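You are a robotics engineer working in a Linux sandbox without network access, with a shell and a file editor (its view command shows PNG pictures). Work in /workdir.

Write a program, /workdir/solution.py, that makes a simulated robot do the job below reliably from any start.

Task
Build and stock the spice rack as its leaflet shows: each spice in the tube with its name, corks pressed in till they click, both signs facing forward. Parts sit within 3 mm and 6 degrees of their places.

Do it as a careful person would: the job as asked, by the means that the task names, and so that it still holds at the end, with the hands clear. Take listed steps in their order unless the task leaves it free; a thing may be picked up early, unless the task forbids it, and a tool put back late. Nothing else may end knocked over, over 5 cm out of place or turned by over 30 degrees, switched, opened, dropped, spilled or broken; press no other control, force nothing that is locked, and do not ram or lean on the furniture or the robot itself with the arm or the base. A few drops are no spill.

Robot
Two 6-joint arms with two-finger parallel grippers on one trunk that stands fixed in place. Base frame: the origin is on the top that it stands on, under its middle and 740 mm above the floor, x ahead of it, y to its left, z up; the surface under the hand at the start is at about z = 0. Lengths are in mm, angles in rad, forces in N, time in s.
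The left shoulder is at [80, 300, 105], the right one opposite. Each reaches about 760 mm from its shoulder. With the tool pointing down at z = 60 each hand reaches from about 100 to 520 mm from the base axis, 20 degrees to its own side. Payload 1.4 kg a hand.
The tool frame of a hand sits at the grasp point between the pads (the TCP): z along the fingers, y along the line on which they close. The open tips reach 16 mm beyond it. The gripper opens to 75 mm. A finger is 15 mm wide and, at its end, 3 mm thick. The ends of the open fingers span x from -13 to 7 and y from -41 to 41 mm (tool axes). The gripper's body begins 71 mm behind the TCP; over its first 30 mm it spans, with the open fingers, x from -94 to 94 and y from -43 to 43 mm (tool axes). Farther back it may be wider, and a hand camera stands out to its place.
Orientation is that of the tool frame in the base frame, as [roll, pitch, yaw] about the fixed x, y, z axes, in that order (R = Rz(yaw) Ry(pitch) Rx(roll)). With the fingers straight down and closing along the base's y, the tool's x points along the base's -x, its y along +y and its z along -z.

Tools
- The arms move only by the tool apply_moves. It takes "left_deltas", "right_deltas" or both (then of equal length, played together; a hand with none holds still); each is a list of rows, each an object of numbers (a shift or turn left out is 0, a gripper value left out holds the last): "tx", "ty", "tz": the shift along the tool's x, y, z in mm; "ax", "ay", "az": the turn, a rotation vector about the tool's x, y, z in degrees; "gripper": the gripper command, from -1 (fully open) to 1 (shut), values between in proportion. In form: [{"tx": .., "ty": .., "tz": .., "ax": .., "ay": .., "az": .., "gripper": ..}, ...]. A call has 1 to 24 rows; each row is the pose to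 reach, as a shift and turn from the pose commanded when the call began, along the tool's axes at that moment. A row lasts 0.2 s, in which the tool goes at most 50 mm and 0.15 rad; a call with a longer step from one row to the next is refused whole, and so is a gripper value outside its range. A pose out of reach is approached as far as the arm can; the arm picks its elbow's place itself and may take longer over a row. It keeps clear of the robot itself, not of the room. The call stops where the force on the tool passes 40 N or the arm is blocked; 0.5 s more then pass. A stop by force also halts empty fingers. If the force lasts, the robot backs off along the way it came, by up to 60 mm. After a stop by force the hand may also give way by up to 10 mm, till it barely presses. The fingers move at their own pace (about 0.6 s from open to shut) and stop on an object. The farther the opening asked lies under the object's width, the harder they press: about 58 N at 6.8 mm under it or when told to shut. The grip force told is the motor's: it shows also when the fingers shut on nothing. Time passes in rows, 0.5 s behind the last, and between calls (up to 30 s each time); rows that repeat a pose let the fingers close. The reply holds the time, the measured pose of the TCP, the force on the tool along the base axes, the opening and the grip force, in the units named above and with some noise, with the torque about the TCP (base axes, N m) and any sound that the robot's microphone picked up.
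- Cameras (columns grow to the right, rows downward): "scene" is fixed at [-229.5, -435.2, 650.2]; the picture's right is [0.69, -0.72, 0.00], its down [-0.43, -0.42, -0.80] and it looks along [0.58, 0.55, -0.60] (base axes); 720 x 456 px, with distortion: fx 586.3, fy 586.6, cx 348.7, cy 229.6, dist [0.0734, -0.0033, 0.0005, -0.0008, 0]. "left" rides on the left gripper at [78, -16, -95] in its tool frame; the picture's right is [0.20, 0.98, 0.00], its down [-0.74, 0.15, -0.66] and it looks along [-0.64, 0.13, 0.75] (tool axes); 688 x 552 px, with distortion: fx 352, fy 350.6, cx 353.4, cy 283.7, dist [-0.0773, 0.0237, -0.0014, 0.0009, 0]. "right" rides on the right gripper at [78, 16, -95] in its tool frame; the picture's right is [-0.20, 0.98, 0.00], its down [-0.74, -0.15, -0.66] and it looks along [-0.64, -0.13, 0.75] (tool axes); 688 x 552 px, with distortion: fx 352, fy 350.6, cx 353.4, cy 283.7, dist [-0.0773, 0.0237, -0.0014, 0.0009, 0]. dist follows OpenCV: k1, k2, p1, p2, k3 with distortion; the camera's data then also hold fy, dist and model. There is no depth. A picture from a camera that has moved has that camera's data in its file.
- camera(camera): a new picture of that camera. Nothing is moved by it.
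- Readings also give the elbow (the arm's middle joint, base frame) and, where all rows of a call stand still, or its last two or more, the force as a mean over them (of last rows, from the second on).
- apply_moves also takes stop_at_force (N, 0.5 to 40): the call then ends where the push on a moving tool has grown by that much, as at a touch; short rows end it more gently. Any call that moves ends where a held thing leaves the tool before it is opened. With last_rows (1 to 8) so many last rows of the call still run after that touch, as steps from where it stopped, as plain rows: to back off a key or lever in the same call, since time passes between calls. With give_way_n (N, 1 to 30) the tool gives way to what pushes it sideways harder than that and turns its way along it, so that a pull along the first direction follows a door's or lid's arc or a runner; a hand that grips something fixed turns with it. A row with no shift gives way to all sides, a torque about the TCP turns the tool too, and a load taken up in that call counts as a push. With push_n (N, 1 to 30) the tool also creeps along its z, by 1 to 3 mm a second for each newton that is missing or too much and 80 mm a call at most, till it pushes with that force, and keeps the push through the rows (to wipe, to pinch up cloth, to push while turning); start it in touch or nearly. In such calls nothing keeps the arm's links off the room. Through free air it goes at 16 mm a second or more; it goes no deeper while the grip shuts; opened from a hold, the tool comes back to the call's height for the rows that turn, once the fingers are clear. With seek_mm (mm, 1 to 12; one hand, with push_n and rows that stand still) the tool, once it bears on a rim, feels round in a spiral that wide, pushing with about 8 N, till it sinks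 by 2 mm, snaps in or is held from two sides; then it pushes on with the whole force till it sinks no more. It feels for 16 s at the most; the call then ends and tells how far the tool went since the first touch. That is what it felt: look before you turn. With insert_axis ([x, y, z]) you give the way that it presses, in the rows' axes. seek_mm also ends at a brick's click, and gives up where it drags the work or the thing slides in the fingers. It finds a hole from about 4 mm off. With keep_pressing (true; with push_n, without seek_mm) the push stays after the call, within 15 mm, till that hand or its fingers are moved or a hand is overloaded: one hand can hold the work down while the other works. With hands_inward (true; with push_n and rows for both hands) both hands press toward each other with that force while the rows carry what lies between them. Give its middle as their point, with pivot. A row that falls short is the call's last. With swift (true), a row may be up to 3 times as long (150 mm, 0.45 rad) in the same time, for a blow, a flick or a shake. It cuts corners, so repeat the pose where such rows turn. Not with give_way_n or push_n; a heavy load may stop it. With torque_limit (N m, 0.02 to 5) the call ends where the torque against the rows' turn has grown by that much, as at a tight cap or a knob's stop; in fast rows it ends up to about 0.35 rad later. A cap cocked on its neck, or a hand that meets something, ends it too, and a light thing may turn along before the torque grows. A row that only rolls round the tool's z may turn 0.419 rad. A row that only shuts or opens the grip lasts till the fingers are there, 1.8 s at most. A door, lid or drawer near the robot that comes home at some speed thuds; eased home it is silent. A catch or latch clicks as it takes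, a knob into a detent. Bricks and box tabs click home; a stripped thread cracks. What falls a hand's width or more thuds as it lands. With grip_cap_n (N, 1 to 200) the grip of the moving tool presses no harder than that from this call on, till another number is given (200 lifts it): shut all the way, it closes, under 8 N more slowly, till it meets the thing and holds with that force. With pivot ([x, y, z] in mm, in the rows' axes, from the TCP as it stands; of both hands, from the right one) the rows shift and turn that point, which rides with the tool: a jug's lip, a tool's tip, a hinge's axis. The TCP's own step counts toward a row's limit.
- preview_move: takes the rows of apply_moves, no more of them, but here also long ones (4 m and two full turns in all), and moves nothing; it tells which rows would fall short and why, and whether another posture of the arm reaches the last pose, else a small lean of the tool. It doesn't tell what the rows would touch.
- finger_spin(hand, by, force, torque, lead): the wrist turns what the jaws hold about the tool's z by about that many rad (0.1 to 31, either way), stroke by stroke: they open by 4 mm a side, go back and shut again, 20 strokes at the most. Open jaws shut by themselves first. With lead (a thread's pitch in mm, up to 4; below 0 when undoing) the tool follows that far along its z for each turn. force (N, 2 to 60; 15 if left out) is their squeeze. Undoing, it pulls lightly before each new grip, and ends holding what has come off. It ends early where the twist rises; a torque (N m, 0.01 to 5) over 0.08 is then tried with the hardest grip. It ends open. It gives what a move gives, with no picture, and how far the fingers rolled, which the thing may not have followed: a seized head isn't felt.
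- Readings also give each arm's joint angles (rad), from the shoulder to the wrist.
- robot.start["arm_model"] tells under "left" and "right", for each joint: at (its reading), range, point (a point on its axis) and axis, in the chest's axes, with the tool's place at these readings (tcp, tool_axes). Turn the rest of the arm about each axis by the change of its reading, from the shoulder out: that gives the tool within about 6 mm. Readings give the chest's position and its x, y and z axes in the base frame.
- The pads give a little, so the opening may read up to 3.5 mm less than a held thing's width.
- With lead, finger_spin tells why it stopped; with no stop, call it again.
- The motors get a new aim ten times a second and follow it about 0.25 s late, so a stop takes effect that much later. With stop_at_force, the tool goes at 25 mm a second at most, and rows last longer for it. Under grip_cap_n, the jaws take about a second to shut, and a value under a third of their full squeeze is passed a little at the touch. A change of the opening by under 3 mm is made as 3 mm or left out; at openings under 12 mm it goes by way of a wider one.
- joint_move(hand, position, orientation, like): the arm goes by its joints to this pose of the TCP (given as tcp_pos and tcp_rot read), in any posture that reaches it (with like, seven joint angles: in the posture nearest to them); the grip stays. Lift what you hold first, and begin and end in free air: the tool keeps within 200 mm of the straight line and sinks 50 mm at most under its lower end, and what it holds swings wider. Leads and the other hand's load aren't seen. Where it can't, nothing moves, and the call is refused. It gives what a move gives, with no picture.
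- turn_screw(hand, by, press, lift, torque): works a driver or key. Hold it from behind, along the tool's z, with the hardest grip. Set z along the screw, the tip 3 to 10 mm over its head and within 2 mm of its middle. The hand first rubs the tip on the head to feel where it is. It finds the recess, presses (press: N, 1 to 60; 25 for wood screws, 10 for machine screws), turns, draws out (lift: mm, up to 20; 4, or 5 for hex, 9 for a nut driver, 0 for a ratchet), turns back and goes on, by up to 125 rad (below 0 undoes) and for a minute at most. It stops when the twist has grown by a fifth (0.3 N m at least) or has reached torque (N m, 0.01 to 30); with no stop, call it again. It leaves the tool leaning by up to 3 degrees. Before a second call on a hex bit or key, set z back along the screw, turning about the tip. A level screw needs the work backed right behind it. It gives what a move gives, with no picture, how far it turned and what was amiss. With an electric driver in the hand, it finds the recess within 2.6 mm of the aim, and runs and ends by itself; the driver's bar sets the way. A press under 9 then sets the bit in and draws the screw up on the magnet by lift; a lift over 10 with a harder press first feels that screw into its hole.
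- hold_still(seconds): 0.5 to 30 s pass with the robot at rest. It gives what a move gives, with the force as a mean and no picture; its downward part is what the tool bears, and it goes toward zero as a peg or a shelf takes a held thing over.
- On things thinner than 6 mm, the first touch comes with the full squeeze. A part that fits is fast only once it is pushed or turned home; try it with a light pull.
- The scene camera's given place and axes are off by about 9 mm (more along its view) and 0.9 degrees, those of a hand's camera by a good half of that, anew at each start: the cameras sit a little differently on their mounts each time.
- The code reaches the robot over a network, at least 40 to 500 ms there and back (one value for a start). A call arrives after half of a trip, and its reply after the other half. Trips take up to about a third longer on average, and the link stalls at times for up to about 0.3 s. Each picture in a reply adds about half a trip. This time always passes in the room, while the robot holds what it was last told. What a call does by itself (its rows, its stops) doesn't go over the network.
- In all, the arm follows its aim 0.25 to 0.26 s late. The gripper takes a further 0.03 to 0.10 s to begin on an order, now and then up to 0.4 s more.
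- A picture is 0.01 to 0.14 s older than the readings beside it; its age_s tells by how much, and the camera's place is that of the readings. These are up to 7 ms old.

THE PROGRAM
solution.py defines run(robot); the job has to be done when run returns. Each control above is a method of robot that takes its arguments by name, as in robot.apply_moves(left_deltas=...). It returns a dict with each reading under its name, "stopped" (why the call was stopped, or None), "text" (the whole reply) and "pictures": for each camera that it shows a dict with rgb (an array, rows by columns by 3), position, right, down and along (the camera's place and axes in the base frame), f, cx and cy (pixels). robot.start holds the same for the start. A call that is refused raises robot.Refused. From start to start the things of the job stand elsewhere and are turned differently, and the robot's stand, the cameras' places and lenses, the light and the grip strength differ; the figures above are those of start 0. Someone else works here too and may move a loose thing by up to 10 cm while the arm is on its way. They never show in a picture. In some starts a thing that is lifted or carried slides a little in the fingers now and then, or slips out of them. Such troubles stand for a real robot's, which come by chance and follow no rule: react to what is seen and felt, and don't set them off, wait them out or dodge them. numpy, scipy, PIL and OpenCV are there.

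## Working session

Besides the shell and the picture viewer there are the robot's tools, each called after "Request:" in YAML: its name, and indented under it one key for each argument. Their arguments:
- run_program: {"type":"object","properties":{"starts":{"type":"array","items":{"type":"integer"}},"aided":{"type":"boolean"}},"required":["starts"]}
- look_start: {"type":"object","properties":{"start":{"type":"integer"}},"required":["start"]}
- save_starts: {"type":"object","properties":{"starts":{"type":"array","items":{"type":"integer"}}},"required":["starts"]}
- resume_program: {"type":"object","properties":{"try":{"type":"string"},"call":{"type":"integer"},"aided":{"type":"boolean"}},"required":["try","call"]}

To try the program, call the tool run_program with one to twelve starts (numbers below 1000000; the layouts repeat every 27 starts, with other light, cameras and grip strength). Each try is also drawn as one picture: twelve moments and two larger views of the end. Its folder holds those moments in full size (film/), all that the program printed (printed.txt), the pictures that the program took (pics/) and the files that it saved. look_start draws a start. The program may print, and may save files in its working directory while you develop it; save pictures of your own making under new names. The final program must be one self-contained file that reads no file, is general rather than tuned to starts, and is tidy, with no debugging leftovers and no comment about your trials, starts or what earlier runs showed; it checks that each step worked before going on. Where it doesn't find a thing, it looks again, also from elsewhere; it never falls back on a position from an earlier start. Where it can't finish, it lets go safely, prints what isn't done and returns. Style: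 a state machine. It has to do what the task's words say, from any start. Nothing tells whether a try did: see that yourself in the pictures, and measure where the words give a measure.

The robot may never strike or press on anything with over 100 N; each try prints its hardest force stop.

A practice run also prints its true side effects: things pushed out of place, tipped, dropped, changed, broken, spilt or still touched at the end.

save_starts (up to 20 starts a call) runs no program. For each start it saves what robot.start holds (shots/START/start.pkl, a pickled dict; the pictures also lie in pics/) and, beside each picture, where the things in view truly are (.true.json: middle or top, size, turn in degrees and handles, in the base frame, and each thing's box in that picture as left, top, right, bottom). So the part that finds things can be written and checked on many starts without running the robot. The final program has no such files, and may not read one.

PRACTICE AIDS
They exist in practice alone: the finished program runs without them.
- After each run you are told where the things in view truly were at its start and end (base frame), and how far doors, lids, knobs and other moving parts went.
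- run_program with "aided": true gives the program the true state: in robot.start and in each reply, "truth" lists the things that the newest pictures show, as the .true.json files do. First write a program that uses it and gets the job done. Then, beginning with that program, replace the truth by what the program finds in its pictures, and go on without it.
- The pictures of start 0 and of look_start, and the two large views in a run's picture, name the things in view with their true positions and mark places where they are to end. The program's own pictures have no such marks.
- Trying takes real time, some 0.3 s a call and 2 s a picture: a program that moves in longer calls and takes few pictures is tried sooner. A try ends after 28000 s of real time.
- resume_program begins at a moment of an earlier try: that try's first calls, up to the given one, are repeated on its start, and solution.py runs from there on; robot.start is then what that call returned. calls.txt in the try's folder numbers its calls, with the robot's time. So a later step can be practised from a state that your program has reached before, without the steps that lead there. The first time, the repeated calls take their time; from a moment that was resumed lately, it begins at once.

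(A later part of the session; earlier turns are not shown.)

```bash
cd /workdir; ls; wc -l lib/*.py; ls runs | tail -15
```

```text
lib
lib_014
lib_019
lib_old_e3
pics
runs
shots
solution.py
src
start0
tools
trace.txt
view
   220 lib/10_geometry.py
    53 lib/20_hand.py
   146 lib/30_shapes.py
   214 lib/40_vision.py
   194 lib/50_calibrate.py
   204 lib/60_parts.py
   193 lib/65_find.py
   189 lib/70_arm.py
   302 lib/75_bench.py
   398 lib/80_plan.py
   545 lib/90_job.py
  2658 total
023_start31
023_start38
023_start43
024_start57
024_start59
024_start61
024_start63
024_start65
024_start69
024_start70
024_start72
024_start73
024_start74
024_start77
024_start80
```

```bash
cd /workdir; cat lib/90_job.py
```

```text
# ---------------------------------------------------------------------------------------------
# The job
# ---------------------------------------------------------------------------------------------

SURVEY_POSES = {
    "left": ((85, 280, 200, 20, -90, 35), (80, 260, 200, 15, 10, 20), (45, 330, 210, 15, 80, 15), (25, 240, 200, 15, 0, 0),
             (45, 220, 240, 30, -100, 10), (10, 310, 240, 25, -110, 25), (-5, 300, 210, 15, -40, 15),
             (-5, 200, 210, 18, 20, -15), (-30, 220, 200, 15, -20, 0), (-25, 320, 210, 25, -110, 35),
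             (-45, 240, 220, 25, -110, 15), (-55, 260, 200, 15, -10, 10), (-40, 340, 200, 20, 40, -15),
             (-65, 170, 240, 35, 110, 0)),
    "right": ((-5, 240, 200, 15, -90, -5), (5, 300, 210, 15, -30, 15), (10, 210, 200, 15, 20, -15), (35, 220, 200, 15, -10, 0),
              (30, 230, 220, 30, 90, -25), (40, 330, 220, 25, 110, -35), (60, 270, 220, 35, 110, -35),
              (55, 260, 200, 15, 10, -10), (45, 340, 200, 20, -40, 15), (65, 170, 240, 35, -110, 0))}
SEARCH_RADII = (90, 160, 300, 600)
PECKS = np.array([(0, 0), (-1, 0), (1, 0), (-2, 0), (2, 0), (0, 1), (0, -1), (-1, 1), (1, -1), (-1, -1), (1, 1),
                  (-3, 0), (3, 0), (0, 2), (0, -2)])
GRIP_SPREADS = ((2.5, 0.6, 1.2, 0.5, 0.7, 0.5), (5, 0.6, 5, 0.5, 7, 0.5), (12, 0.6, 12, 0.5, 20, 0.5))
IN_PLACE = 2.8
MOST_TRIES = 9
MOST_TROUBLES = 40


class State(Enum):
    WAKE = auto()
    SURVEY = auto()
    SEARCH = auto()
    CHOOSE = auto()
    REACH = auto()
    GRASP = auto()
    REPLAN = auto()
    CARRY = auto()
    AIM = auto()
    INSERT = auto()
    WITHDRAW = auto()
    PRESS = auto()
    BALANCE = auto()
    SET_DOWN = auto()
    REGRIP = auto()
    RELEASE = auto()
    CHECK = auto()
    INSPECT = auto()
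    RECOVER = auto()
    GIVE_UP = auto()
    DONE = auto()


class Job:
    """The state machine. Each state is the method of its name, which returns the next state.

    One arm works at a time, while the other is parked. It moves part along legs; hold is the hold that it is
    making for or has, and way_back the pose to which it can draw back in a straight line. A part that is
    only put aside is to end far from the points away_from.
    """

    def __init__(self, robot):
        self.arms = [Arm(robot, hand) for hand in SIDE]
        self.bench = Bench()
        self.stage = State.WAKE
        self.part = self.wanted = self.hold = self.way_back = self.away_from = None
        self.legs = []
        self.carrying = False
        self.pecks = 0
        self.tries = Counter()
        self.searches = Counter()

    def run(self):
        state, troubles = State.WAKE, 0
        while state is not State.DONE:
            try:
                state = getattr(self, state.name.lower())()
            except Exception as trouble:
                print(f"{state.name}: {trouble}")
                troubles += 1 if self.stage is State.CHOOSE else MOST_TROUBLES / 4
                state = State.RECOVER if troubles < MOST_TROUBLES else State.GIVE_UP

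    # Getting about

    def load(self):
        return apply(inv(self.hold.grip.tool), self.part.shape.cloud) if self.carrying else None

    def way_to(self, q):
        arm, bench = self.arm, self.bench
        return route(arm, q, bench.obstacles(), self.load()) or route(arm, q, bench.things(), self.load())

    def travel(self, q, way=None):
        arm = self.arm
        way = way or self.way_to(q)
        if way is None:
            arm.shunned.append(q)
            raise Trouble(f"the {arm.hand} arm has no free way")
        self.way_back = None
        if not arm.anchored:
            arm.anchor()
        arm.follow(way)
        if np.abs(arm.q - q).max() > 6 * DEG:
            arm.barred.append(q)
            arm.anchor()
            raise Trouble(f"the {arm.hand} arm fell short")

    def use(self, arm):
        if arm is not self.arm:
            self.travel(parking(self.arm.hand))
            self.arm = arm

    def look_over(self, points, weights, count):
        """New pictures from wherever the points can be seen best."""
        arms = [self.arm] if self.carrying else self.arms
        chosen = choose_lookouts(arms, points, weights, self.bench.obstacles(), count, self.load())
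        pictures = []
        for arm, q in sorted(chosen, key=lambda option: option[0] is not self.arm):
            self.use(arm)
            if way := self.way_to(q):
                self.travel(q, way)
                pictures.append(arm.picture())
        return pictures

    def look_at(self, parts, count):
        points = np.vstack([apply(part.T, part.shape.edges[::8, :3]) for part in parts])
        return self.look_over(points, np.ones(len(points)), count)

    # Finding out where things are

    def wake(self):
        """Lifts the hands off the table, and finds how their cameras sit."""
        for arm in self.arms:
            if arm.T[2, 3] < 200:
                arm.rise()
            arm.anchor()
            for swing in (25, 0, 45):
                arm.follow([inverse(arm.hand, polar_pose(arm.hand, swing * SIDE[arm.hand], 250, 300, 65))])
                if arm.find_camera() > 0.6:
                    break
            arm.follow([parking(arm.hand)])
        self.stage = State.SURVEY
        return State.SURVEY

    def survey(self):
        pictures = []
        for arm in self.arms:
            for numbers in SURVEY_POSES[arm.hand]:
                arm.follow([inverse(arm.hand, polar_pose(arm.hand, *numbers))])
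                pictures.append(arm.picture())
            arm.follow([parking(arm.hand)])
        self.bench = Bench()
        self.bench.learn(pictures)
        self.stage = State.CHOOSE
        return State.CHOOSE

    def search(self):
        """Looks for a part, first near where it was last known to be, and each time farther afield."""
        bench, part, self.wanted = self.bench, self.wanted, None
        rounds, turn_in_round = divmod(self.searches[part], len(SEARCH_RADII))
        radius = SEARCH_RADII[turn_in_round]
        self.searches[part] += 1
        if part.last_place is None:
            weights = bench.unseen * np.exp(-(norm(TABLE_POINTS - bench.centre()) / 350) ** 2)
        else:
            weights = np.exp(-(norm((TABLE_POINTS - part.last_place)[:, :2]) / radius) ** 2)
        pictures = self.look_over(TABLE_POINTS, weights, 6)
        bench.look_for(part, pictures, radius, rounds > 0)
        print(f"{part.name}: {'not found' if part.T is None else 'found'}")
        if part.put_in and (part.kind.drop and turn_in_round if part.T is None else bench.is_seated(part)):
            part.fitted, part.T = True, bench.seat(part)
        return State.REPLAN if self.carrying else State.CHOOSE

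    # Deciding what to do next

    def choose(self):
        bench = self.bench
        if bench.base.T is not None and bench.faces_forward():
            bench.base.fitted = True
        waiting = [part for part in bench.parts if not part.fitted]
        if not waiting:
            return State.INSPECT
        due = [part for part in waiting if part.step == waiting[0].step]
        for part in waiting:
            if part.T is None and self.searches[part] < len(SEARCH_RADII) * (2 if part in due else 1):
                self.wanted = part
                return State.SEARCH
        due = [part for part in due if part.T is not None and self.tries[part] < MOST_TRIES]
        for part in sorted(due, key=lambda part: self.tries[part]):
            if self.begin(part):
                return State.REACH
        for part in due:
            self.tries[part] += 1
            if (other := self.blocker(part)) and self.begin(other, bench.ends(part)):
                return State.REACH
        for part in due:
            if part is not bench.base:
                bench.miss(part)
        return State.CHOOSE if due else State.GIVE_UP

    def begin(self, part, away_from=None):
        """Plans a part's trip. Returns whether there is one."""
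        self.part, self.away_from, self.legs = part, away_from, self.plan(part, away_from)
        self.tries[part] += bool(self.legs)
        return bool(self.legs)

    def plan(self, part, away_from=None, without=()):
        """The legs that take a part to its seat, or else to the table away from some points; or None."""
        bench = self.bench
        for things in (bench.obstacles(part, *without), bench.things(part, *without)):
            for _ in range(10):
                start = InHand(self.hold) if self.carrying else bench.site(part, part.T, things)
                if away_from is None:
                    legs = plan_trip(self.arms, part, start, bench.seat_site(part, things), things)
                else:
                    legs = plan_aside(self.arms, part, start, things, away_from)
                if legs is None:
                    break
                if all(hold.allowed() for leg in legs for hold in (leg.pick, leg.place) if hold.cost):
                    return legs
        return None

    def blocker(self, part):
        """A loose part that keeps this one from being taken or from being put in; or None."""
        loose = [other for other in self.bench.parts[1:]
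                 if other is not part and other.T is not None and other.kind.rests and not other.fitted]
        loose.sort(key=lambda other: other.shape.distance(apply(inv(other.T), self.bench.ends(part))).min())
        return next((other for n, other in enumerate(loose[:5]) if self.plan(part, without=loose[:n + 1])), None)

    def replan(self):
        """Plans the rest of the trip for the part as it is held now."""
        self.tries[self.part] += 1 / 3
        if self.tries[self.part] > MOST_TRIES:
            return State.GIVE_UP
        self.legs = self.plan(self.part, self.away_from) or self.legs
        self.legs[0].place.grip = self.hold.grip
        return State.CARRY

    def off_plan(self):
        """Whether the part has slid in the fingers, or its place has moved, by more than the plan allows for."""
        planned = self.legs[0].place
        slip = untwist(inv(planned.grip.tool) @ self.hold.grip.tool)
        return norm(slip[:3]) > 6 or norm(slip[3:]) > 4 * DEG or norm((planned.T - self.hold.T)[:2, 3]) > 10

    # Picking a part up

    def reach(self):
        """Brings the open hand near the part, and looks whether it is still there."""
        hold = self.hold = self.legs[0].pick
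        self.use(hold.arm)
        self.arm.open_to(hold.grip.opening)
        self.travel(self.arm.angles(hold.outside()))
        self.aim_at_part((2.5, 5, 12))
        return State.GRASP

    def aim_at_part(self, reaches):
        """Moves the aim to where the part is. If it has been missed there before and found again, the fingers decide."""
        bench, part, hold = self.bench, self.part, self.hold
        T = bench.spot(self.arm.picture(), part, hold.T, reaches)
        if T is not None:
            moved = farthest_shift(part.shape, T, hold.T)
            part.T = hold.T = T
            if moved > 10:
                raise Trouble(f"the {part.name} has been moved")
        elif not bench.misses_at(hold.T):
            bench.miss(part)
            raise Trouble(f"the {part.name} isn't where it was")

    def grasp(self):
        """Puts the fingers round the part, and has a last look from there."""
        arm, hold = self.arm, self.hold
        self.way_back = hold.outside()
        arm.slide(hold.outside())
        arm.slide(shifted(hold.tool(), 3 * unit(hold.back)))
        arm.settle(hold.tool(), tolerance=1.0)
        self.aim_at_part((1.5, 4))
        arm.settle(hold.tool(), tolerance=1.0)
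        return self.take()

    def take(self):
        """Shuts the fingers on the part and lifts it out."""
        arm, hold, part = self.arm, self.hold, self.part
        arm.shut(part.kind.squeeze)
        if not hold.grip.fits(arm.gap):
            self.bench.miss(part)
            raise Trouble(f"the fingers missed the {part.name}")
        hold.grip = hold.grip.as_taken(inv(hold.T) @ arm.T)
        part.T = part.last_pose = None
        self.carrying, self.way_back, self.searches[part] = True, hold.tool(hold.rise), 0
        arm.slide(hold.tool(hold.rise), 0.15)
        self.look_at_grip()
        return State.CARRY

    def look_at_grip(self):
        """Makes sure that the part is in the hand, and finds how it sits there. Returns the picture."""
        arm, hold, part = self.arm, self.hold, self.part
        if not hold.grip.holds(arm.gap):
            raise Trouble(f"the {part.name} has left the fingers")
        picture = arm.picture()
        T, fit = locate_widely(picture, part.shape, hold.part_pose(), GRIP_SPREADS, self.bench.things(), arm.T, (4, 2))
        if fit.support > 0.3:
            hold.grip = replace(hold.grip, tool=inv(T) @ arm.T)
        return picture

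    # Putting it in its place

    def carry(self):
        self.hold = replace(self.legs[0].place, grip=self.hold.grip)
        if self.off_plan():
            return State.REPLAN
        self.travel(self.arm.angles(self.hold.tool(self.hold.rise)))
        self.pecks, self.arm.heard, self.part.put_in = 0, "", False
        return State.AIM if len(self.legs) == 1 and self.away_from is None and self.part.host else State.SET_DOWN

    def aim_at_seat(self):
        """Looks at the held part and at the rack together, and moves the aim to where the seat is."""
        bench, hold, part = self.bench, self.hold, self.part
        picture = self.look_at_grip()
        load = Thing(part.name, part.shape, hold.part_pose())
        if not bench.locate_rack(picture, hold.T[:3, 3], [load]) and not self.searches[bench.base]:
            self.wanted, bench.base.last_place = bench.base, bench.base.middle()
            raise Trouble("the rack isn't where it was")
        seat = min(part.kind.alike(bench.seat(part)), key=lambda T: norm(T[:3, :3] - hold.T[:3, :3]).sum())
        hold.T = shifted(seat, part.kind.drop * Z)
        if part.host.shape is TUBE:
            hold.T = shifted(hold.T, bench.tube_sway(picture, part.host, [load]))

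    def aim(self):
        """Hovers the part over its seat. A sign is canted, so that one corner has to find the slot first."""
        arm, hold, kind = self.arm, self.hold, self.part.kind
        self.way_back = hold.tool(hold.rise)
        if self.pecks >= len(PECKS):
            arm.shunned.append(arm.angles(hold.tool()))
            raise Trouble(f"the {self.part.name} doesn't go in")
        hold.cant = hold.best_cant(kind.cant)
        for _ in range(2):
            self.aim_at_seat()
            if self.off_plan():
                self.bench.fix_rack()
                return State.REPLAN
            hold.nudge = self.peck()
            arm.settle(hold.tool(kind.entry - kind.drop + abs(hold.cant) * kind.shape.solids[0].half[0] + 3), hold.foot())
        return State.INSERT

    def peck(self):
        """How far beside the seat to aim, after meeting its rim: across a slot, else mostly along the line of sight."""
        hold, (first, second) = self.hold, PECKS[self.pecks]
        if hold.cant:
            return np.array([self.part.kind.sweep * (second / 2 - np.sign(hold.cant)), 0.9 * first, 0])
        ahead = unit((hold.T[:3, 3] - self.arm.calibration.camera(self.arm.q)[:3, 3]) * [1, 1, 0])
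        return 1.3 * (first * ahead + second * np.cross(Z, ahead)) @ hold.T[:3, :3]

    def sink(self, height, step=10):
        """Lowers the held part, never more than a step beyond where it has got to. Returns whether it got nearly that low."""
        while True:
            aim = max(height, self.hold.height() - step)
            self.arm.ease(self.hold.tool(aim), 16)
            if self.hold.height() > aim + 4.5 or aim == height:
                return self.hold.height() < height + 5

    def insert(self):
        hold, kind = self.hold, self.part.kind
        rim = kind.entry - kind.drop
        if hold.cant:
            self.sink(rim - 1)
            hold.nudge[0] = math.copysign(0.8 * kind.sweep, hold.cant)
            self.arm.ease(hold.tool(rim - 1))
            hold.nudge[0], hold.cant = 0.6 * hold.nudge[0], 0.0
        if self.sink(rim - 6) and hold.height() < rim - 2.5:
            self.sink(0 if kind.drop else -2)
        return State.PRESS if hold.height() < kind.doubt + 1 or self.clicked() else State.WITHDRAW

    def withdraw(self):
        self.pecks += 1
        self.arm.slide(self.hold.tool(self.hold.rise), 0.1)
        return State.AIM

    def clicked(self):
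        return "snap" in self.arm.heard or "click" in self.arm.heard

    def press(self):
        """Pushes the part home, a cork till it clicks, and takes the load off again."""
        arm, hold, part = self.arm, self.hold, self.part
        for force in part.kind.pushes * (3 if part.shape is CORK else 1):
            if not self.clicked():
                with contextlib.suppress(Stopped):
                    arm.ease(arm.T, 10, 0.6, -force * Z, hold.foot())
        if part.kind.pushes:
            arm.ease(arm.T, 8, 0.6)
        if not self.clicked():
            self.aim_at_seat()
            if hold.height() > part.kind.doubt:
                return State.WITHDRAW
        part.put_in = True
        return State.BALANCE if part.shape is HEADER else State.RELEASE

    def balance(self):
        """Leaves the tall sign resting on the front wall of its slot, which holds it only if it is all but upright.

        Its foot is pushed up to that wall and kept there by pressing down, till the fingers are open.
        """
        arm, hold = self.arm, self.hold
        hold.nudge, lean = apply(inv(hold.T), hold.part_pose()[:3, 3]) * [1, 0, 1], 0.4
        for attempts_left in range(7, -1, -1):
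            standing = hold.T @ pose(None, hold.nudge)
            force = standing[:3, :3] @ [0, -0.3, -3]
            for angle, offset, share in ((-3, (0, -2, 1), 0), (-3, (0, -2, 0), 1), (lean, (0, -0.5, 0), 1)):
                arm.ease(standing @ pose(rot_x(angle * DEG), offset) @ hold.grip.tool, 10, 0.6, share * force, hold.foot())
            arm.follow([arm.q])
            arm.open_to(hold.grip.width + 2 * RELEASE_PLAY)
            arm.wait()
            picture = arm.picture()
            self.bench.locate_rack(picture, hold.T[:3, 3], [Thing("sign", HEADER, standing)])
            seat = self.bench.seat(self.part)
            backward = apply(inv(seat) @ self.bench.locate_sign(picture, self.part, seat)[0], HEADER.middle)[1]
            if abs(backward) < 1.6 or not attempts_left:
                return State.RELEASE
            lean += 0.4 if backward > 0 else -0.25
            arm.shut(self.part.kind.squeeze)
            hold.grip = hold.grip.as_taken(inv(standing) @ arm.T)

    def set_down(self):
        """Puts the part on the table, feeling for it."""
        arm, hold = self.arm, self.hold
        self.way_back = hold.tool(hold.rise)
        self.look_at_grip()
        if self.off_plan():
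            return State.REPLAN
        arm.settle(hold.tool(7), hold.foot(), 1.0)
        self.sink(-15, 6)
        arm.ease(arm.T, 8, 0.6)
        height = hold.height()
        if height > 7:
            arm.shunned.append(arm.angles(hold.tool()))
            raise Trouble(f"something is under the {self.part.name}")
        if self.legs[1:] and not self.part.kind.rests:
            return State.REGRIP
        for other in (hold, *(leg.pick for leg in self.legs[1:2])):
            other.T = shifted(other.T, height * Z)
        return State.RELEASE

    def regrip(self):
        """Takes another hold of a sign that stands on the table, between loosened fingers."""
        arm, new = self.arm, self.legs[1].pick
        way = regrip_way(self.hold, new, self.bench.things())
        if way is None:
            raise Trouble(f"the fingers can't get round the {self.part.name}")
        self.hold, self.legs = new, self.legs[1:]
        arm.open_to(LOOSE_GAP)
        arm.follow(way, 0.2)
        arm.settle(new.tool(), tolerance=1.0)
        self.part.T = new.T
        return self.take()

    def release(self):
        arm, hold, part = self.arm, self.hold, self.part
        arm.open_to(min(OPEN, hold.grip.width + 2 * RELEASE_PLAY))
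        self.carrying, part.T, self.way_back = False, hold.T, hold.outside()
        part.fitted = part.put_in
        arm.slide(hold.outside(), 0.15)
        self.legs = self.legs[1:]
        return State.REACH if self.legs else State.CHECK

    # Checking the work

    def check(self):
        """Looks whether the part is in its seat: from where the hand is, and if in doubt from elsewhere."""
        bench, part = self.bench, self.part
        for arm in self.arms:
            arm.shunned.clear()
        self.searches[bench.base] = 0
        if part is bench.base:
            part.lose()
        if not part.fitted:
            return State.CHOOSE
        bench.fix_rack()
        pictures = [self.arm.picture()]
        verdicts = bench.judge([part], pictures)
        if part not in verdicts or verdicts[part].miss > IN_PLACE:
            verdicts = bench.judge([part], pictures + self.look_at([part], 2))
        self.review(verdicts)
        print(f"{part.name}: in place")
        return State.CHOOSE

    def review(self, verdicts):
        """Takes back a part that isn't in its place, unless the corks have gone in since."""
        bench = self.bench
        for part, verdict in verdicts.items():
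            buried = part.step < 6 and any(cork.fitted for cork in bench.step(6))
            if verdict.miss > IN_PLACE and self.tries[part] < 4 and not buried:
                self.tries[part] += 1
                part.fitted, part.T = False, bench.base.T @ verdict.on_base
                if verdict.miss == math.inf:
                    part.lose()
                raise Trouble(f"the {part.name} isn't in its place")

    def inspect(self):
        """Looks the finished rack over, and takes the hand away."""
        bench = self.bench
        verdicts = bench.judge(bench.parts[1:], self.look_at(bench.parts, 3))
        self.review(verdicts)
        self.travel(parking(self.arm.hand))
        doubtful = [part.name for part, verdict in verdicts.items() if verdict.miss > IN_PLACE]
        print("The spice rack is built and stocked." + (f" Not seen in place: {', '.join(doubtful)}." if doubtful else ""))
        return State.DONE

    # When things go wrong

    def recover(self):
        """Notes whether the hand still has its part, and lets it get clear."""
        arm, part = self.arm, self.part
        if not arm.anchored:
            arm.anchor()
        if self.carrying:
            arm.shut(part.kind.squeeze)
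            if not self.hold.grip.holds(arm.gap):
                self.carrying, part.T, part.last_place = False, None, self.hold.part_pose()[:3, 3]
                self.way_back = None if self.way_back is None else shifted(arm.T, self.hold.back)
        if self.way_back is not None:
            way_back, self.way_back = self.way_back, None
            if not self.carrying:
                arm.open_to(self.hold.grip.opening)
            arm.slide(way_back, 0.15)
        return State.SEARCH if self.wanted else State.REPLAN if self.carrying else self.stage

    def put_away(self):
        self.away_from, self.legs = (), self.plan(self.part, ())
        if self.legs and self.carry() is State.SET_DOWN and self.set_down() is State.RELEASE:
            self.release()

    def let_go(self):
        """Lowers the held part till it touches something, and opens the fingers."""
        if self.carrying:
            self.hold = Hold(self.arm, self.hold.grip, self.hold.part_pose(), 1.0)
            with contextlib.suppress(Trouble):
                self.sink(-300, 8)
            self.arm.open_to(min(OPEN, self.hold.grip.width + 2 * RELEASE_PLAY))
            self.carrying = False
            self.arm.slide(self.arm.T @ pose(None, -40 * Z))

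    def give_up(self):
        steps = (self.put_away, self.let_go) if self.carrying else ()
        for step in (*steps, lambda: self.travel(parking(self.arm.hand))):
                step()
        print("Not done: " + (", ".join(part.name for part in self.bench.parts if not part.fitted) or "the last look"))
        return State.DONE


def run(robot):
    Job(robot).run()
```

```bash
cd /workdir; cat lib/70_arm.py lib/75_bench.py
```

```text
# ---------------------------------------------------------------------------------------------
# An arm
# ---------------------------------------------------------------------------------------------

MOST_ROWS = 24
SHAKE = np.array([0.6, 1, -1, 0.7, -0.7, 0.6]) * DEG


class Trouble(Exception):
    """A step didn't work."""


class Stopped(Trouble):
    """The robot ended a move early."""


def floats(values):
    return [float(v) for v in values]


def drawn_back(T, out, up, back, lean):
    """A tool pose that is higher, farther back from the direction out and leaning more (in degrees)."""
    return pose(turn(np.cross(out, Z) * lean * DEG) @ T[:3, :3], T[:3, 3] + up * Z - back * out)


class Arm:
    """Moves an arm to true poses. q holds its joint readings and aim the joint angles that it was last told.

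    barred lists the joint angles that it can't take, and shunned those at which the present part gave trouble.
    """

    def __init__(self, robot, hand):
        self.robot, self.hand = robot, hand
        self.heard = ""
        self.note(robot.start)
        self.aim = self.q
        self.bias = np.zeros(6)
        self.anchored = False
        self.barred, self.shunned = [], []
        self.calibration = Calibration(hand, np.eye(4))
        self.last_picture = None

    def note(self, reply):
        R = Rotation.from_euler("xyz", reply[f"{self.hand}_tcp_rot"]).as_matrix()
        self.q = inverse(self.hand, pose(R, reply[f"{self.hand}_tcp_pos"]))
        self.gap = reply[f"{self.hand}_finger_gap"]
        self.heard += str(reply.get("heard", ""))
        return reply

    def flange(self, q):
        return links(self.hand, q)[-1]

    @property
    def T(self):
        return self.calibration.tool(self.q)

    def angles(self, T):
        q = self.calibration.angles(T)
        if q is None:
            raise Trouble(f"a pose is out of the {self.hand} arm's reach")
        return q

    def anchor(self):
        """Tells the arm to stay where it is, so that its command is known exactly."""
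        T, aim = self.flange(self.q), self.q
        side = -SIDE[self.hand]
        like = np.insert(self.q * [side, 1, 1, 1, side, side] + [0, 0, 0, 0, math.pi / 2, 0], 2, 0)
        with contextlib.suppress(self.robot.Refused):
            reply = self.note(self.robot.joint_move(hand=self.hand, position=floats(T[:3, 3]), like=floats(like),
                                                    orientation=floats(Rotation.from_matrix(T[:3, :3]).as_euler("xyz"))))
            self.aim, self.anchored = aim, not reply["stopped"]

    def rows(self, aims):
        back = inv(self.flange(self.aim))
        steps = (untwist(back @ self.flange(q)) / [1, 1, 1, DEG, DEG, DEG] for q in aims)
        return [dict(zip(("tx", "ty", "tz", "ax", "ay", "az"), floats(step))) for step in steps]

    def can_reach(self, q):
        """Asks whether the arm may go to these joint angles, and bars them if not."""
        rows = self.rows(np.linspace(self.aim, q, 7)[1:])
        refused = "no clear posture" in self.robot.preview_move(**{f"{self.hand}_deltas": rows})["text"]
        if refused:
            self.barred.append(q)
        return not refused

    def play(self, aims, grip=None, **options):
        """Plays one row for each set of joint angles."""
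        aims = np.clip(aims, JOINT_LOW, JOINT_HIGH)
        for first in range(0, len(aims), MOST_ROWS):
            some = aims[first:first + MOST_ROWS]
            rows = self.rows(some)
            if grip is not None:
                rows[0]["gripper"] = float(grip)
            reply = self.note(self.robot.apply_moves(**{f"{self.hand}_deltas": rows}, **options))
            self.aim = some[-1]
            fell_short = "short by" in reply["text"]
            if fell_short:
                self.barred.append(aims[-1])
            if fell_short or reply["stopped"]:
                self.aim, self.anchored = self.q, False
                raise Stopped(f"the {self.hand} arm didn't get through: {reply['stopped'] or 'it fell short'}")

    def follow(self, way, pace=0.8):
        """Goes through joint angles, starting and ending gently."""
        way = np.array([self.aim, *(q + self.bias for q in way)])
        fine = np.vstack([way[:1]] + [np.linspace(a, b, 9)[1:] for a, b in zip(way, way[1:])])
        steps = [untwist(inv(self.flange(a)) @ self.flange(b)) for a, b in zip(fine, fine[1:])]
        along = np.r_[0, np.cumsum([max(norm(s[:3]) / 45, norm(s[3:]) / 0.135, 1e-6) for s in steps])] / pace
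        n = math.ceil(along[-1]) + 2
        speed = np.minimum(1, np.minimum(np.arange(n) + 1, n - np.arange(n)) / 3)
        marks = np.cumsum(speed) / speed.sum() * along[-1]
        self.play(np.array([np.interp(marks, along, joint) for joint in fine.T]).T)

    def slide(self, T, pace=0.2):
        """Goes along the straight line to a pose."""
        here = self.calibration.tool(self.aim - self.bias)
        count = 2 + int(norm(T[:3, 3] - here[:3, 3]) / 15)
        self.follow([self.angles(between(here, T, (k + 1) / count)) for k in range(count)], pace)

    def ease(self, T, rows=8, shake=1.2, force=ORIGIN, point=ORIGIN):
        """Goes straight to a pose in so many rows, with a fading shake that frees the joints from their friction.

        With a force, the aims lie as far beyond the pose as makes a point on the tool press with that force.
        """
        end = self.angles(T) + self.bias + force @ jacobian(self.hand, self.q, point) / STIFFNESS
        if np.abs(end - self.aim).max() > 2.5 * DEG * rows:
            raise Trouble(f"the {self.hand} arm is too far from where it should be")
        aims = np.linspace(self.aim, end, rows + 1)[1:]
        k = np.arange(MOST_ROWS)
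        self.play(aims[np.minimum(k, rows - 1)] + (shake * (-1) ** k * (1 - k / k[-1]))[:, None] * SHAKE)

    def settle(self, T, point=ORIGIN, tolerance=0.5):
        """Brings a point on the tool to where T has it, in free air, and learns the arm's bias on the way."""
        def miss():
            return norm((apply(T, point) - apply(self.T, point)) * [1, 1, 0.5])

        for attempt in range(3):
            if miss() < tolerance and (attempt or norm(untwist(inv(T) @ self.T)[3:]) < 0.4 * DEG):
                return
            if attempt:
                self.bias = np.clip(self.bias + 0.6 * (self.aim - self.q - self.bias), -1.5 * DEG, 1.5 * DEG)
            self.ease(T)
        if miss() > 4:
            self.shunned.append(self.q)
            self.bias = np.zeros(6)
            raise Trouble(f"something is in the {self.hand} arm's way")

    def wait(self):
        self.play([self.aim] * 2)

    def open_to(self, gap):
        self.play([self.aim], grip=1 - 2 * gap / OPEN)

    def shut(self, squeeze):
        self.play([self.aim], grip=1, grip_cap_n=squeeze)
        self.wait()

    def snapshot(self):
        return self.robot.camera(camera=self.hand)["pictures"][self.hand]

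    def picture(self):
        self.last_picture = Picture(self.snapshot(), self.calibration, self.gap)
        self.q = self.last_picture.q
        return self.last_picture

    def view(self, q):
        """A stand-in for the picture that the camera would take at these joint angles."""
        self.last_picture.clear_mask()
        view = copy.copy(self.last_picture)
        view.T = self.calibration.camera(q)
        return view

    def rise(self):
        """Goes up and back from where it starts, leaning as its wrist requires."""
        T, out = self.T, rot_z(self.q[0]) @ X
        steps = ((20, 0, 1), (45, 0, 6), (70, 8, 12), (95, 25, 18), (110, 45, 22))
        self.follow([self.angles(drawn_back(T, out, *step)) for step in steps], 0.6)

    def find_camera(self):
        """Finds where the camera sits on the hand, from the fingers at several openings. Returns the fit's support."""
        shots = []
        for gap in (OPEN, OPEN / 2, OPEN / 10):
            self.open_to(gap)
            shots.append((self.snapshot(), self.gap, inv(self.flange(self.q))))
        told = twist(np.mean([untwist(back @ told_pose(data)) for data, _, back in shots], 0))
        self.calibration = Calibration(self.hand, told)
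        return fit_mount(self.calibration, [Picture(data, self.calibration, gap) for data, gap, _ in shots])



# ---------------------------------------------------------------------------------------------
# The bench and what is on it
# ---------------------------------------------------------------------------------------------

TABLE_LOW, TABLE_HIGH = (-20, -480), (680, 800)
TABLE_POINTS = grid(*(np.arange(a + 15, b, 25) for a, b in zip(TABLE_LOW, TABLE_HIGH)), [15])
LABEL = grid(np.arange(-18, 19, 6), [-46.5], [6, 8, 14, 16])
HALF_TURN = pose(rot_z(math.pi))
SIGN_SPREAD = np.array([1, 0.4, 0.7, 0.5 * DEG, 0.4 * DEG, 0.4 * DEG])
SIGN_LEANS = np.linspace(-4.5, 4.5, 11) * DEG
RACK_SPREADS = ((2.5, 2.5, 1.5, 0.3, 0.3, 0.4), (7, 7, 2, 0.3, 0.3, 2))


def assembly(placed):
    """One shape out of several, each given with its place."""
    solids = [Solid(s.centre + at, s.half, s.round) for shape, at in placed for s in shape.solids]
    return Shape(solids, [shape.edges + np.r_[at, 0, 0, 0] for shape, at in placed])


def level_spreads(shape, T, reaches):
    """The spreads for a thing that rests on the level, within about each of the reaches of a pose."""
    turning = 0 if shape.round and stands_upright(T) else 1 / shape.radius / DEG
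    return [(reach, reach, min(reach, 2.5), 0.5, 0.5, reach * turning) for reach in reaches]


def farthest_shift(shape, A, B):
    return norm(apply(A, shape.cloud) - apply(B, shape.cloud)).max()


@dataclass
class Verdict:
    miss: float
    on_base: np.ndarray


class Bench:
    """What is known about the things on the table. The pose of a thing that hasn't been found is None.

    An arm sees the rack a little differently from each posture. The poses of the rack's parts follow the
    latest look, while rack is the level pose of the base that every look starts from.
    """

    def __init__(self):
        self.parts = kit()
        self.base, self.rail = self.step(1) + self.step(3)
        self.stands = stands()
        self.scenery = list(fixtures())
        self.clutter = []
        self.rack = None
        self.unseen = np.ones(len(TABLE_POINTS))
        self.empty_places = []

    def step(self, number):
        return [part for part in self.parts if part.step == number]

    def things(self, *but):
        return [thing for thing in (*self.parts, *self.stands, *self.scenery) if thing.T is not None and thing not in but]

    def obstacles(self, *but):
        """The things, and what is better kept clear of as well: clutter, a lost part's last pose, the tall sign's sway."""
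        parts = [part for part in self.parts if part not in but]
        ghosts = [Thing(part.name, part.shape, part.last_pose) for part in parts if part.T is None and part.last_pose is not None]
        halos = [Thing(part.name, HEADER_HALO, part.T) for part in parts if part.T is not None and part.shape is HEADER]
        return self.things(*but) + self.clutter + ghosts + halos

    def seat(self, part):
        return self.base.T @ part.seat

    def is_seated(self, part):
        return norm((part.T - self.seat(part))[:3, 3]) < 3

    def ends(self, part):
        """Where a part is, and where it has to go."""
        return np.array([part.middle(), apply(self.rack @ part.seat, part.shape.middle)])

    def centre(self):
        """The middle of the work."""
        return np.mean([300 * X] + [part.middle() for part in self.parts if part.T is not None], 0)

    def over_seat(self, part, point):
        return bool(part.host and part.host.fitted) and point is not None and norm((point - self.seat(part)[:3, 3])[:2]) < 20

    def frame(self):
        """The wooden parts of the rack, as far as it is built."""
        return [part for part in self.parts if part is self.base or part.fitted and part.step <= 3]

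    def outline(self, holder):
        """The shape by which the rack or a stand is known."""
        if holder is self.base:
            return assembly([(part.shape, part.seat[:3, 3]) for part in self.frame()])
        flat = [(part.shape, at) for step, places in holder.places.items() for part, at in zip(self.step(step), places)
                if not (part.fitted or part.shape.round)]
        return assembly([(holder.shape, ORIGIN), *flat])

    def contents(self, holder):
        """The parts that are in the rack or in a stand."""
        if holder is self.base:
            return [part for part in self.parts[1:] if part.fitted]
        return [part for part in self.parts if part.T is not None and holder.holds(part.T)]

    def move(self, holder, T):
        """Takes it that the rack or a stand is at a pose, with all that is in it."""
        for part in self.contents(holder):
            part.T = T @ (part.seat if part.fitted else inv(holder.T) @ part.T)
        holder.T = T

    def fix_rack(self):
        """Lets later looks start from where the rack was seen last."""
        T = self.base.T
        self.rack = pose(rot_z(math.atan2(T[1, 0], T[0, 0])), T[:3, 3] * [1, 1, 0])
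        self.move(self.base, self.rack)

    # Finding things anywhere

    def learn(self, pictures):
        """Calibrates the arms from pictures of the whole table, and finds what stands on it."""
        bundle = Bundle(pictures)
        bundle.solve((30, 20, 10, 6, 3, 2, 1, 0.7))
        bundle.mark_table()
        bundle.solve((3, 1.5, 0.7))
        overview = Overview(pictures, TABLE_LOW, TABLE_HIGH)
        self.find_holders(overview, 0.3)
        self.find(self.rail, overview, 0.3)
        flat = [thing for thing in (self.base, self.rail, *self.stands) if thing.T is not None]
        bundle.solve((3, 3, 2, 2, 1.5, 1, 1, 0.7, 0.7, 0.7), flat)
        overview = Overview(pictures, TABLE_LOW, TABLE_HIGH)
        self.find_holders(overview)
        for step in (7.5, 2, 7, 5):
            self.find(self.step(step)[0], overview)
        self.scenery += find_leaflets(bundle.points[bundle.sure()], self.things())
        for step in (3, 4, 6):
            self.find(self.step(step)[0], overview)
        self.map_clutter(overview)
        self.note_seen(pictures)

    def look_for(self, part, pictures, radius, keen):
        """Looks for a part within a radius of where it was. A keen look asks less of a likeness."""
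        overview = Overview(pictures, TABLE_LOW, TABLE_HIGH)
        self.note_seen(pictures)
        self.find_holders(overview, 0.3 if keen else 0.4)
        if part.last_place is not None and part is not self.base:
            low, high = (part.last_place[:2] + side * (radius + 60 + part.shape.radius) for side in (-1, 1))
            overview = Overview(pictures, np.maximum(low, TABLE_LOW), np.minimum(high, TABLE_HIGH))
        if part is not self.base:
            self.find(part, overview, 0.35 if keen else 0.45)

    def note_seen(self, pictures):
        for picture in pictures:
            self.unseen *= 1 - 0.5 * view_worth(picture, TABLE_POINTS, self.obstacles())
        for thing in self.things():
            self.unseen[thing.shape.distance(apply(inv(thing.T), TABLE_POINTS)) < 10] = 0

    def find_holders(self, overview, least=0.4):
        """Finds the rack and the stands. One that has been seen before can't have gone far."""
        for holder in (self.base, *self.stands):
            shape, others = self.outline(holder), self.things(holder, *self.contents(holder))
            needed = least
            if holder.T is not None:
                there = examine(overview.pictures, shape, holder.T, others)
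                if there.support > 0.5:
                    self.move(holder, there.T)
                if there.support > 0.5 or not there.in_view:
                    continue
                needed = max(least, there.support + 0.1)
            found = overview.matches(from_above(shape, STANDING), 2 if holder is self.base else 1, 3, others)
            seen = [(score, examine(overview.pictures, shape, T, others, rise=1.5)) for score, T in found
                    if holder.T is None or norm(T[:3, 3] - holder.T[:3, 3]) < 200]
            seen = [(score * sighting.support, sighting.T) for score, sighting in seen if sighting.support > needed]
            if seen:
                T = max(seen, key=lambda pair: pair[0])[1]
                self.move(holder, self.turned_right(T, overview.pictures) if holder is self.base else T)
        if self.base.T is not None:
            self.fix_rack()

    def turned_right(self, T, pictures):
        """Of the two like poses of the base, the one that has the labels in front. The middle label is blue."""
        if self.base.fitted:
            return max(T, T @ HALF_TURN, key=lambda T: T[:3, 0] @ self.rack[:3, 0])
        near = min(T, T @ HALF_TURN, key=lambda T: apply(T, LABEL)[:, 0].mean())
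        blue = [tint_at(pictures, BASE, near, self.things(self.base), LABEL + x * X)[1] for x in (0, SOCKET_X[0])]
        return near if blue[0] - blue[1] > 0.35 else near @ HALF_TURN

    def faces_forward(self):
        return self.base.T[0, 1] > 0

    def find(self, part, overview, least=0.45):
        """Looks for a part, and for the lost ones of its step: in the stands, in its seat, then on the table."""
        lost = [other for other in self.step(part.step) if other.T is None]
        kinds, others = list(dict.fromkeys(other.kind for other in lost)), self.things()

        def likely(kind, places, *reaches):
            seen = (examine(overview.pictures, kind.shape, T, others, *reaches) for T in places)
            return [s for s in seen if s.support > least and self.misses_at(s.T) < 2
                    and min(norm(s.tint - other.tint) for other in lost) < kind.tint_play]

        places = [stand.T @ pose(None, at) for stand in self.stands if stand.T is not None for at in stand.places.get(part.step, ())]
        places = [T for T in places if all(norm((T - other.T)[:3, 3]) > 10 for other in others)]
        seen = [s for kind in kinds for s in likely(kind, places, 1.5)]
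        if part in lost and self.over_seat(part, part.last_place) and not part.kind.drop:
            seen += [s for s in likely(part.kind, [self.seat(part)], 1.5, 4) if s.support > 0.55]
        for kind in kinds if len(distinct(seen)) < len(lost) or part.kind is TUBE_KIND else ():
            for rest in kind.rests if part.last_place is not None else kind.rests[:1]:
                turns = 999 if kind.shape.round and stands_upright(rest) else 2 if kind.reversible or kind.turns == 2 else 1
                seen += likely(kind, [T @ rest for _, T in overview.matches(from_above(kind.shape, rest), turns, 12, others)])
        self.assign(lost, distinct(seen)[:len(lost)])

    def miss(self, part):
        """Notes that a part isn't where it was taken to be."""
        self.empty_places.append(part.T[:3, 3])
        part.lose()

    def misses_at(self, T):
        return sum(norm(T[:3, 3] - place) < 15 for place in self.empty_places)

    def assign(self, parts, sightings):
        """Gives each sighting to the part whose tint it has."""
        choices = itertools.permutations(parts, len(sightings))
        best = min(choices, key=lambda chosen: sum(norm(part.tint - seen.tint) ** 2 for part, seen in zip(chosen, sightings)))
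        for part, seen in zip(best, sightings):
            part.T = seen.T

    def map_clutter(self, overview):
        heights = np.maximum(overview.heights(), 18 * overview.coloured())
        for thing in self.things():
            level = heights if thing.name == "leaflet" else np.minimum(heights, thing.middle()[2])
            margin = 45 if thing.name == "arm foot" else 20
            heights[thing.shape.distance(apply(inv(thing.T), np.dstack([overview.xy, level]))) < margin] = 0
        patches, _ = ndimage.label(heights)
        heights[np.bincount(patches.ravel())[patches] < 45] = 0
        self.clutter = [Thing("clutter", Clutter(overview.low, heights), np.eye(4))]

    # Looking closely

    def spot(self, picture, part, T, reaches):
        """The pose of a part that should be within about the reaches of T, or None if it isn't."""
        for holder in (self.base, *self.stands) if part.kind.cant else ():
            if holder.holds(T):
                return self.spot_sign(picture, part, holder, apply(inv(holder.T), T[:3, 3]))
        found, fit = locate_widely(picture, part.shape, T, level_spreads(part.shape, T, reaches), self.things(part),
                                   pose(None, apply(T, part.shape.middle)))
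        return T if fit.count < 25 else found if fit.support > 0.4 and abs(found[2, 3] - T[2, 3]) < 10 else None

    def spot_sign(self, picture, sign, holder, foot):
        """A sign shows too little of itself from the side, so it is found by the block that it stands in."""
        held = self.locate_holder(picture, holder, apply(holder.T, foot), RACK_SPREADS[:1])
        upright = holder.T @ pose(None, foot)
        found, fit = self.locate_sign(picture, sign, upright)
        return found if fit.count >= 25 and fit.support > 0.45 else upright if held else None

    def locate_sign(self, picture, sign, T):
        """Fits a sign that stands in a slot at that pose, but for its lean."""
        fits = (locate([picture], sign.shape, T @ pose(rot_x(lean)), SIGN_SPREAD, self.things(sign)) for lean in SIGN_LEANS)
        return max(fits, key=lambda found: found[1].support * min(found[1].count, 50))

    def locate_holder(self, picture, holder, near, spreads, others=()):
        """Fits the rack or a stand, most closely around a point. Returns False if the picture shows that it is gone."""
        own = self.frame() if holder is self.base else [holder, *(part for part in self.contents(holder) if not part.shape.round)]
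        T, fit = locate_widely(picture, self.outline(holder), holder.T, spreads, [*self.things(*own), *others], pose(None, near))
        if fit.support > 0.4:
            self.move(holder, T)
        return fit.support > 0.4 or fit.count < 60

    def locate_rack(self, picture, near, others=()):
        self.move(self.base, self.rack)
        return self.locate_holder(picture, self.base, near, RACK_SPREADS, others)

    def tube_sway(self, picture, tube, others):
        """How far the mouth of a tube in the rack is off its place."""
        spread = np.array([0.5, 0.5, 0.2, 0.8 * DEG, 0.8 * DEG, 0])
        T, fit = locate([picture], TUBE, tube.T, spread, [*self.things(tube), *others], (4, 2))
        return (apply(T, TUBE.height * Z) - apply(tube.T, TUBE.height * Z)) * [1, 1, 0] * (fit.support > 0.3)

    def judge(self, parts, pictures):
        """For each fitted part that the pictures show: how far it is off its seat at best, and its pose on the base."""
        verdicts = {}
        for picture in pictures:
            self.locate_rack(picture, np.mean([part.middle() for part in parts], 0))
            for part in parts:
                loose = bool(part.kind.drop)
                spread = (3, 3, 1.5, 3, 3, 0) if loose else (1, 1, 2.5, 2.5, 1.5, 0)
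                T, fit = (self.locate_sign(picture, part, part.T) if part.kind.cant
                          else locate_widely(picture, part.shape, part.T, [spread], self.things(part), part.T))
                miss = 0.0 if loose else norm(apply(T, part.shape.middle) - part.middle())
                if fit.count >= (15 if loose else 35):
                    verdict = Verdict(miss if fit.support > (0.25 if loose else 0.5) else math.inf, inv(self.base.T) @ T)
                    verdicts[part] = min(verdict, verdicts.get(part, verdict), key=lambda verdict: verdict.miss)
        return verdicts

    def site(self, part, T, things, rise=None):
        """The site of a part at a pose. The fingers may come close to the tube that it goes into."""
        if self.over_seat(part, T[:3, 3]) and part.host.shape is TUBE:
            things = [thing for thing in things if thing is not part.host]
        return Site(part, T, things, rise)

    def seat_site(self, part, things):
        """Where a part has to go. For the base that is where it lay, but turned to face forward."""
        kind = part.kind
        if part is self.base:
            return Site(part, max(self.rack, self.rack @ HALF_TURN, key=lambda T: T[0, 1]), things, 20)
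        return self.site(part, shifted(self.seat(part), kind.drop * Z), things, kind.entry - kind.drop + HOVER)
```

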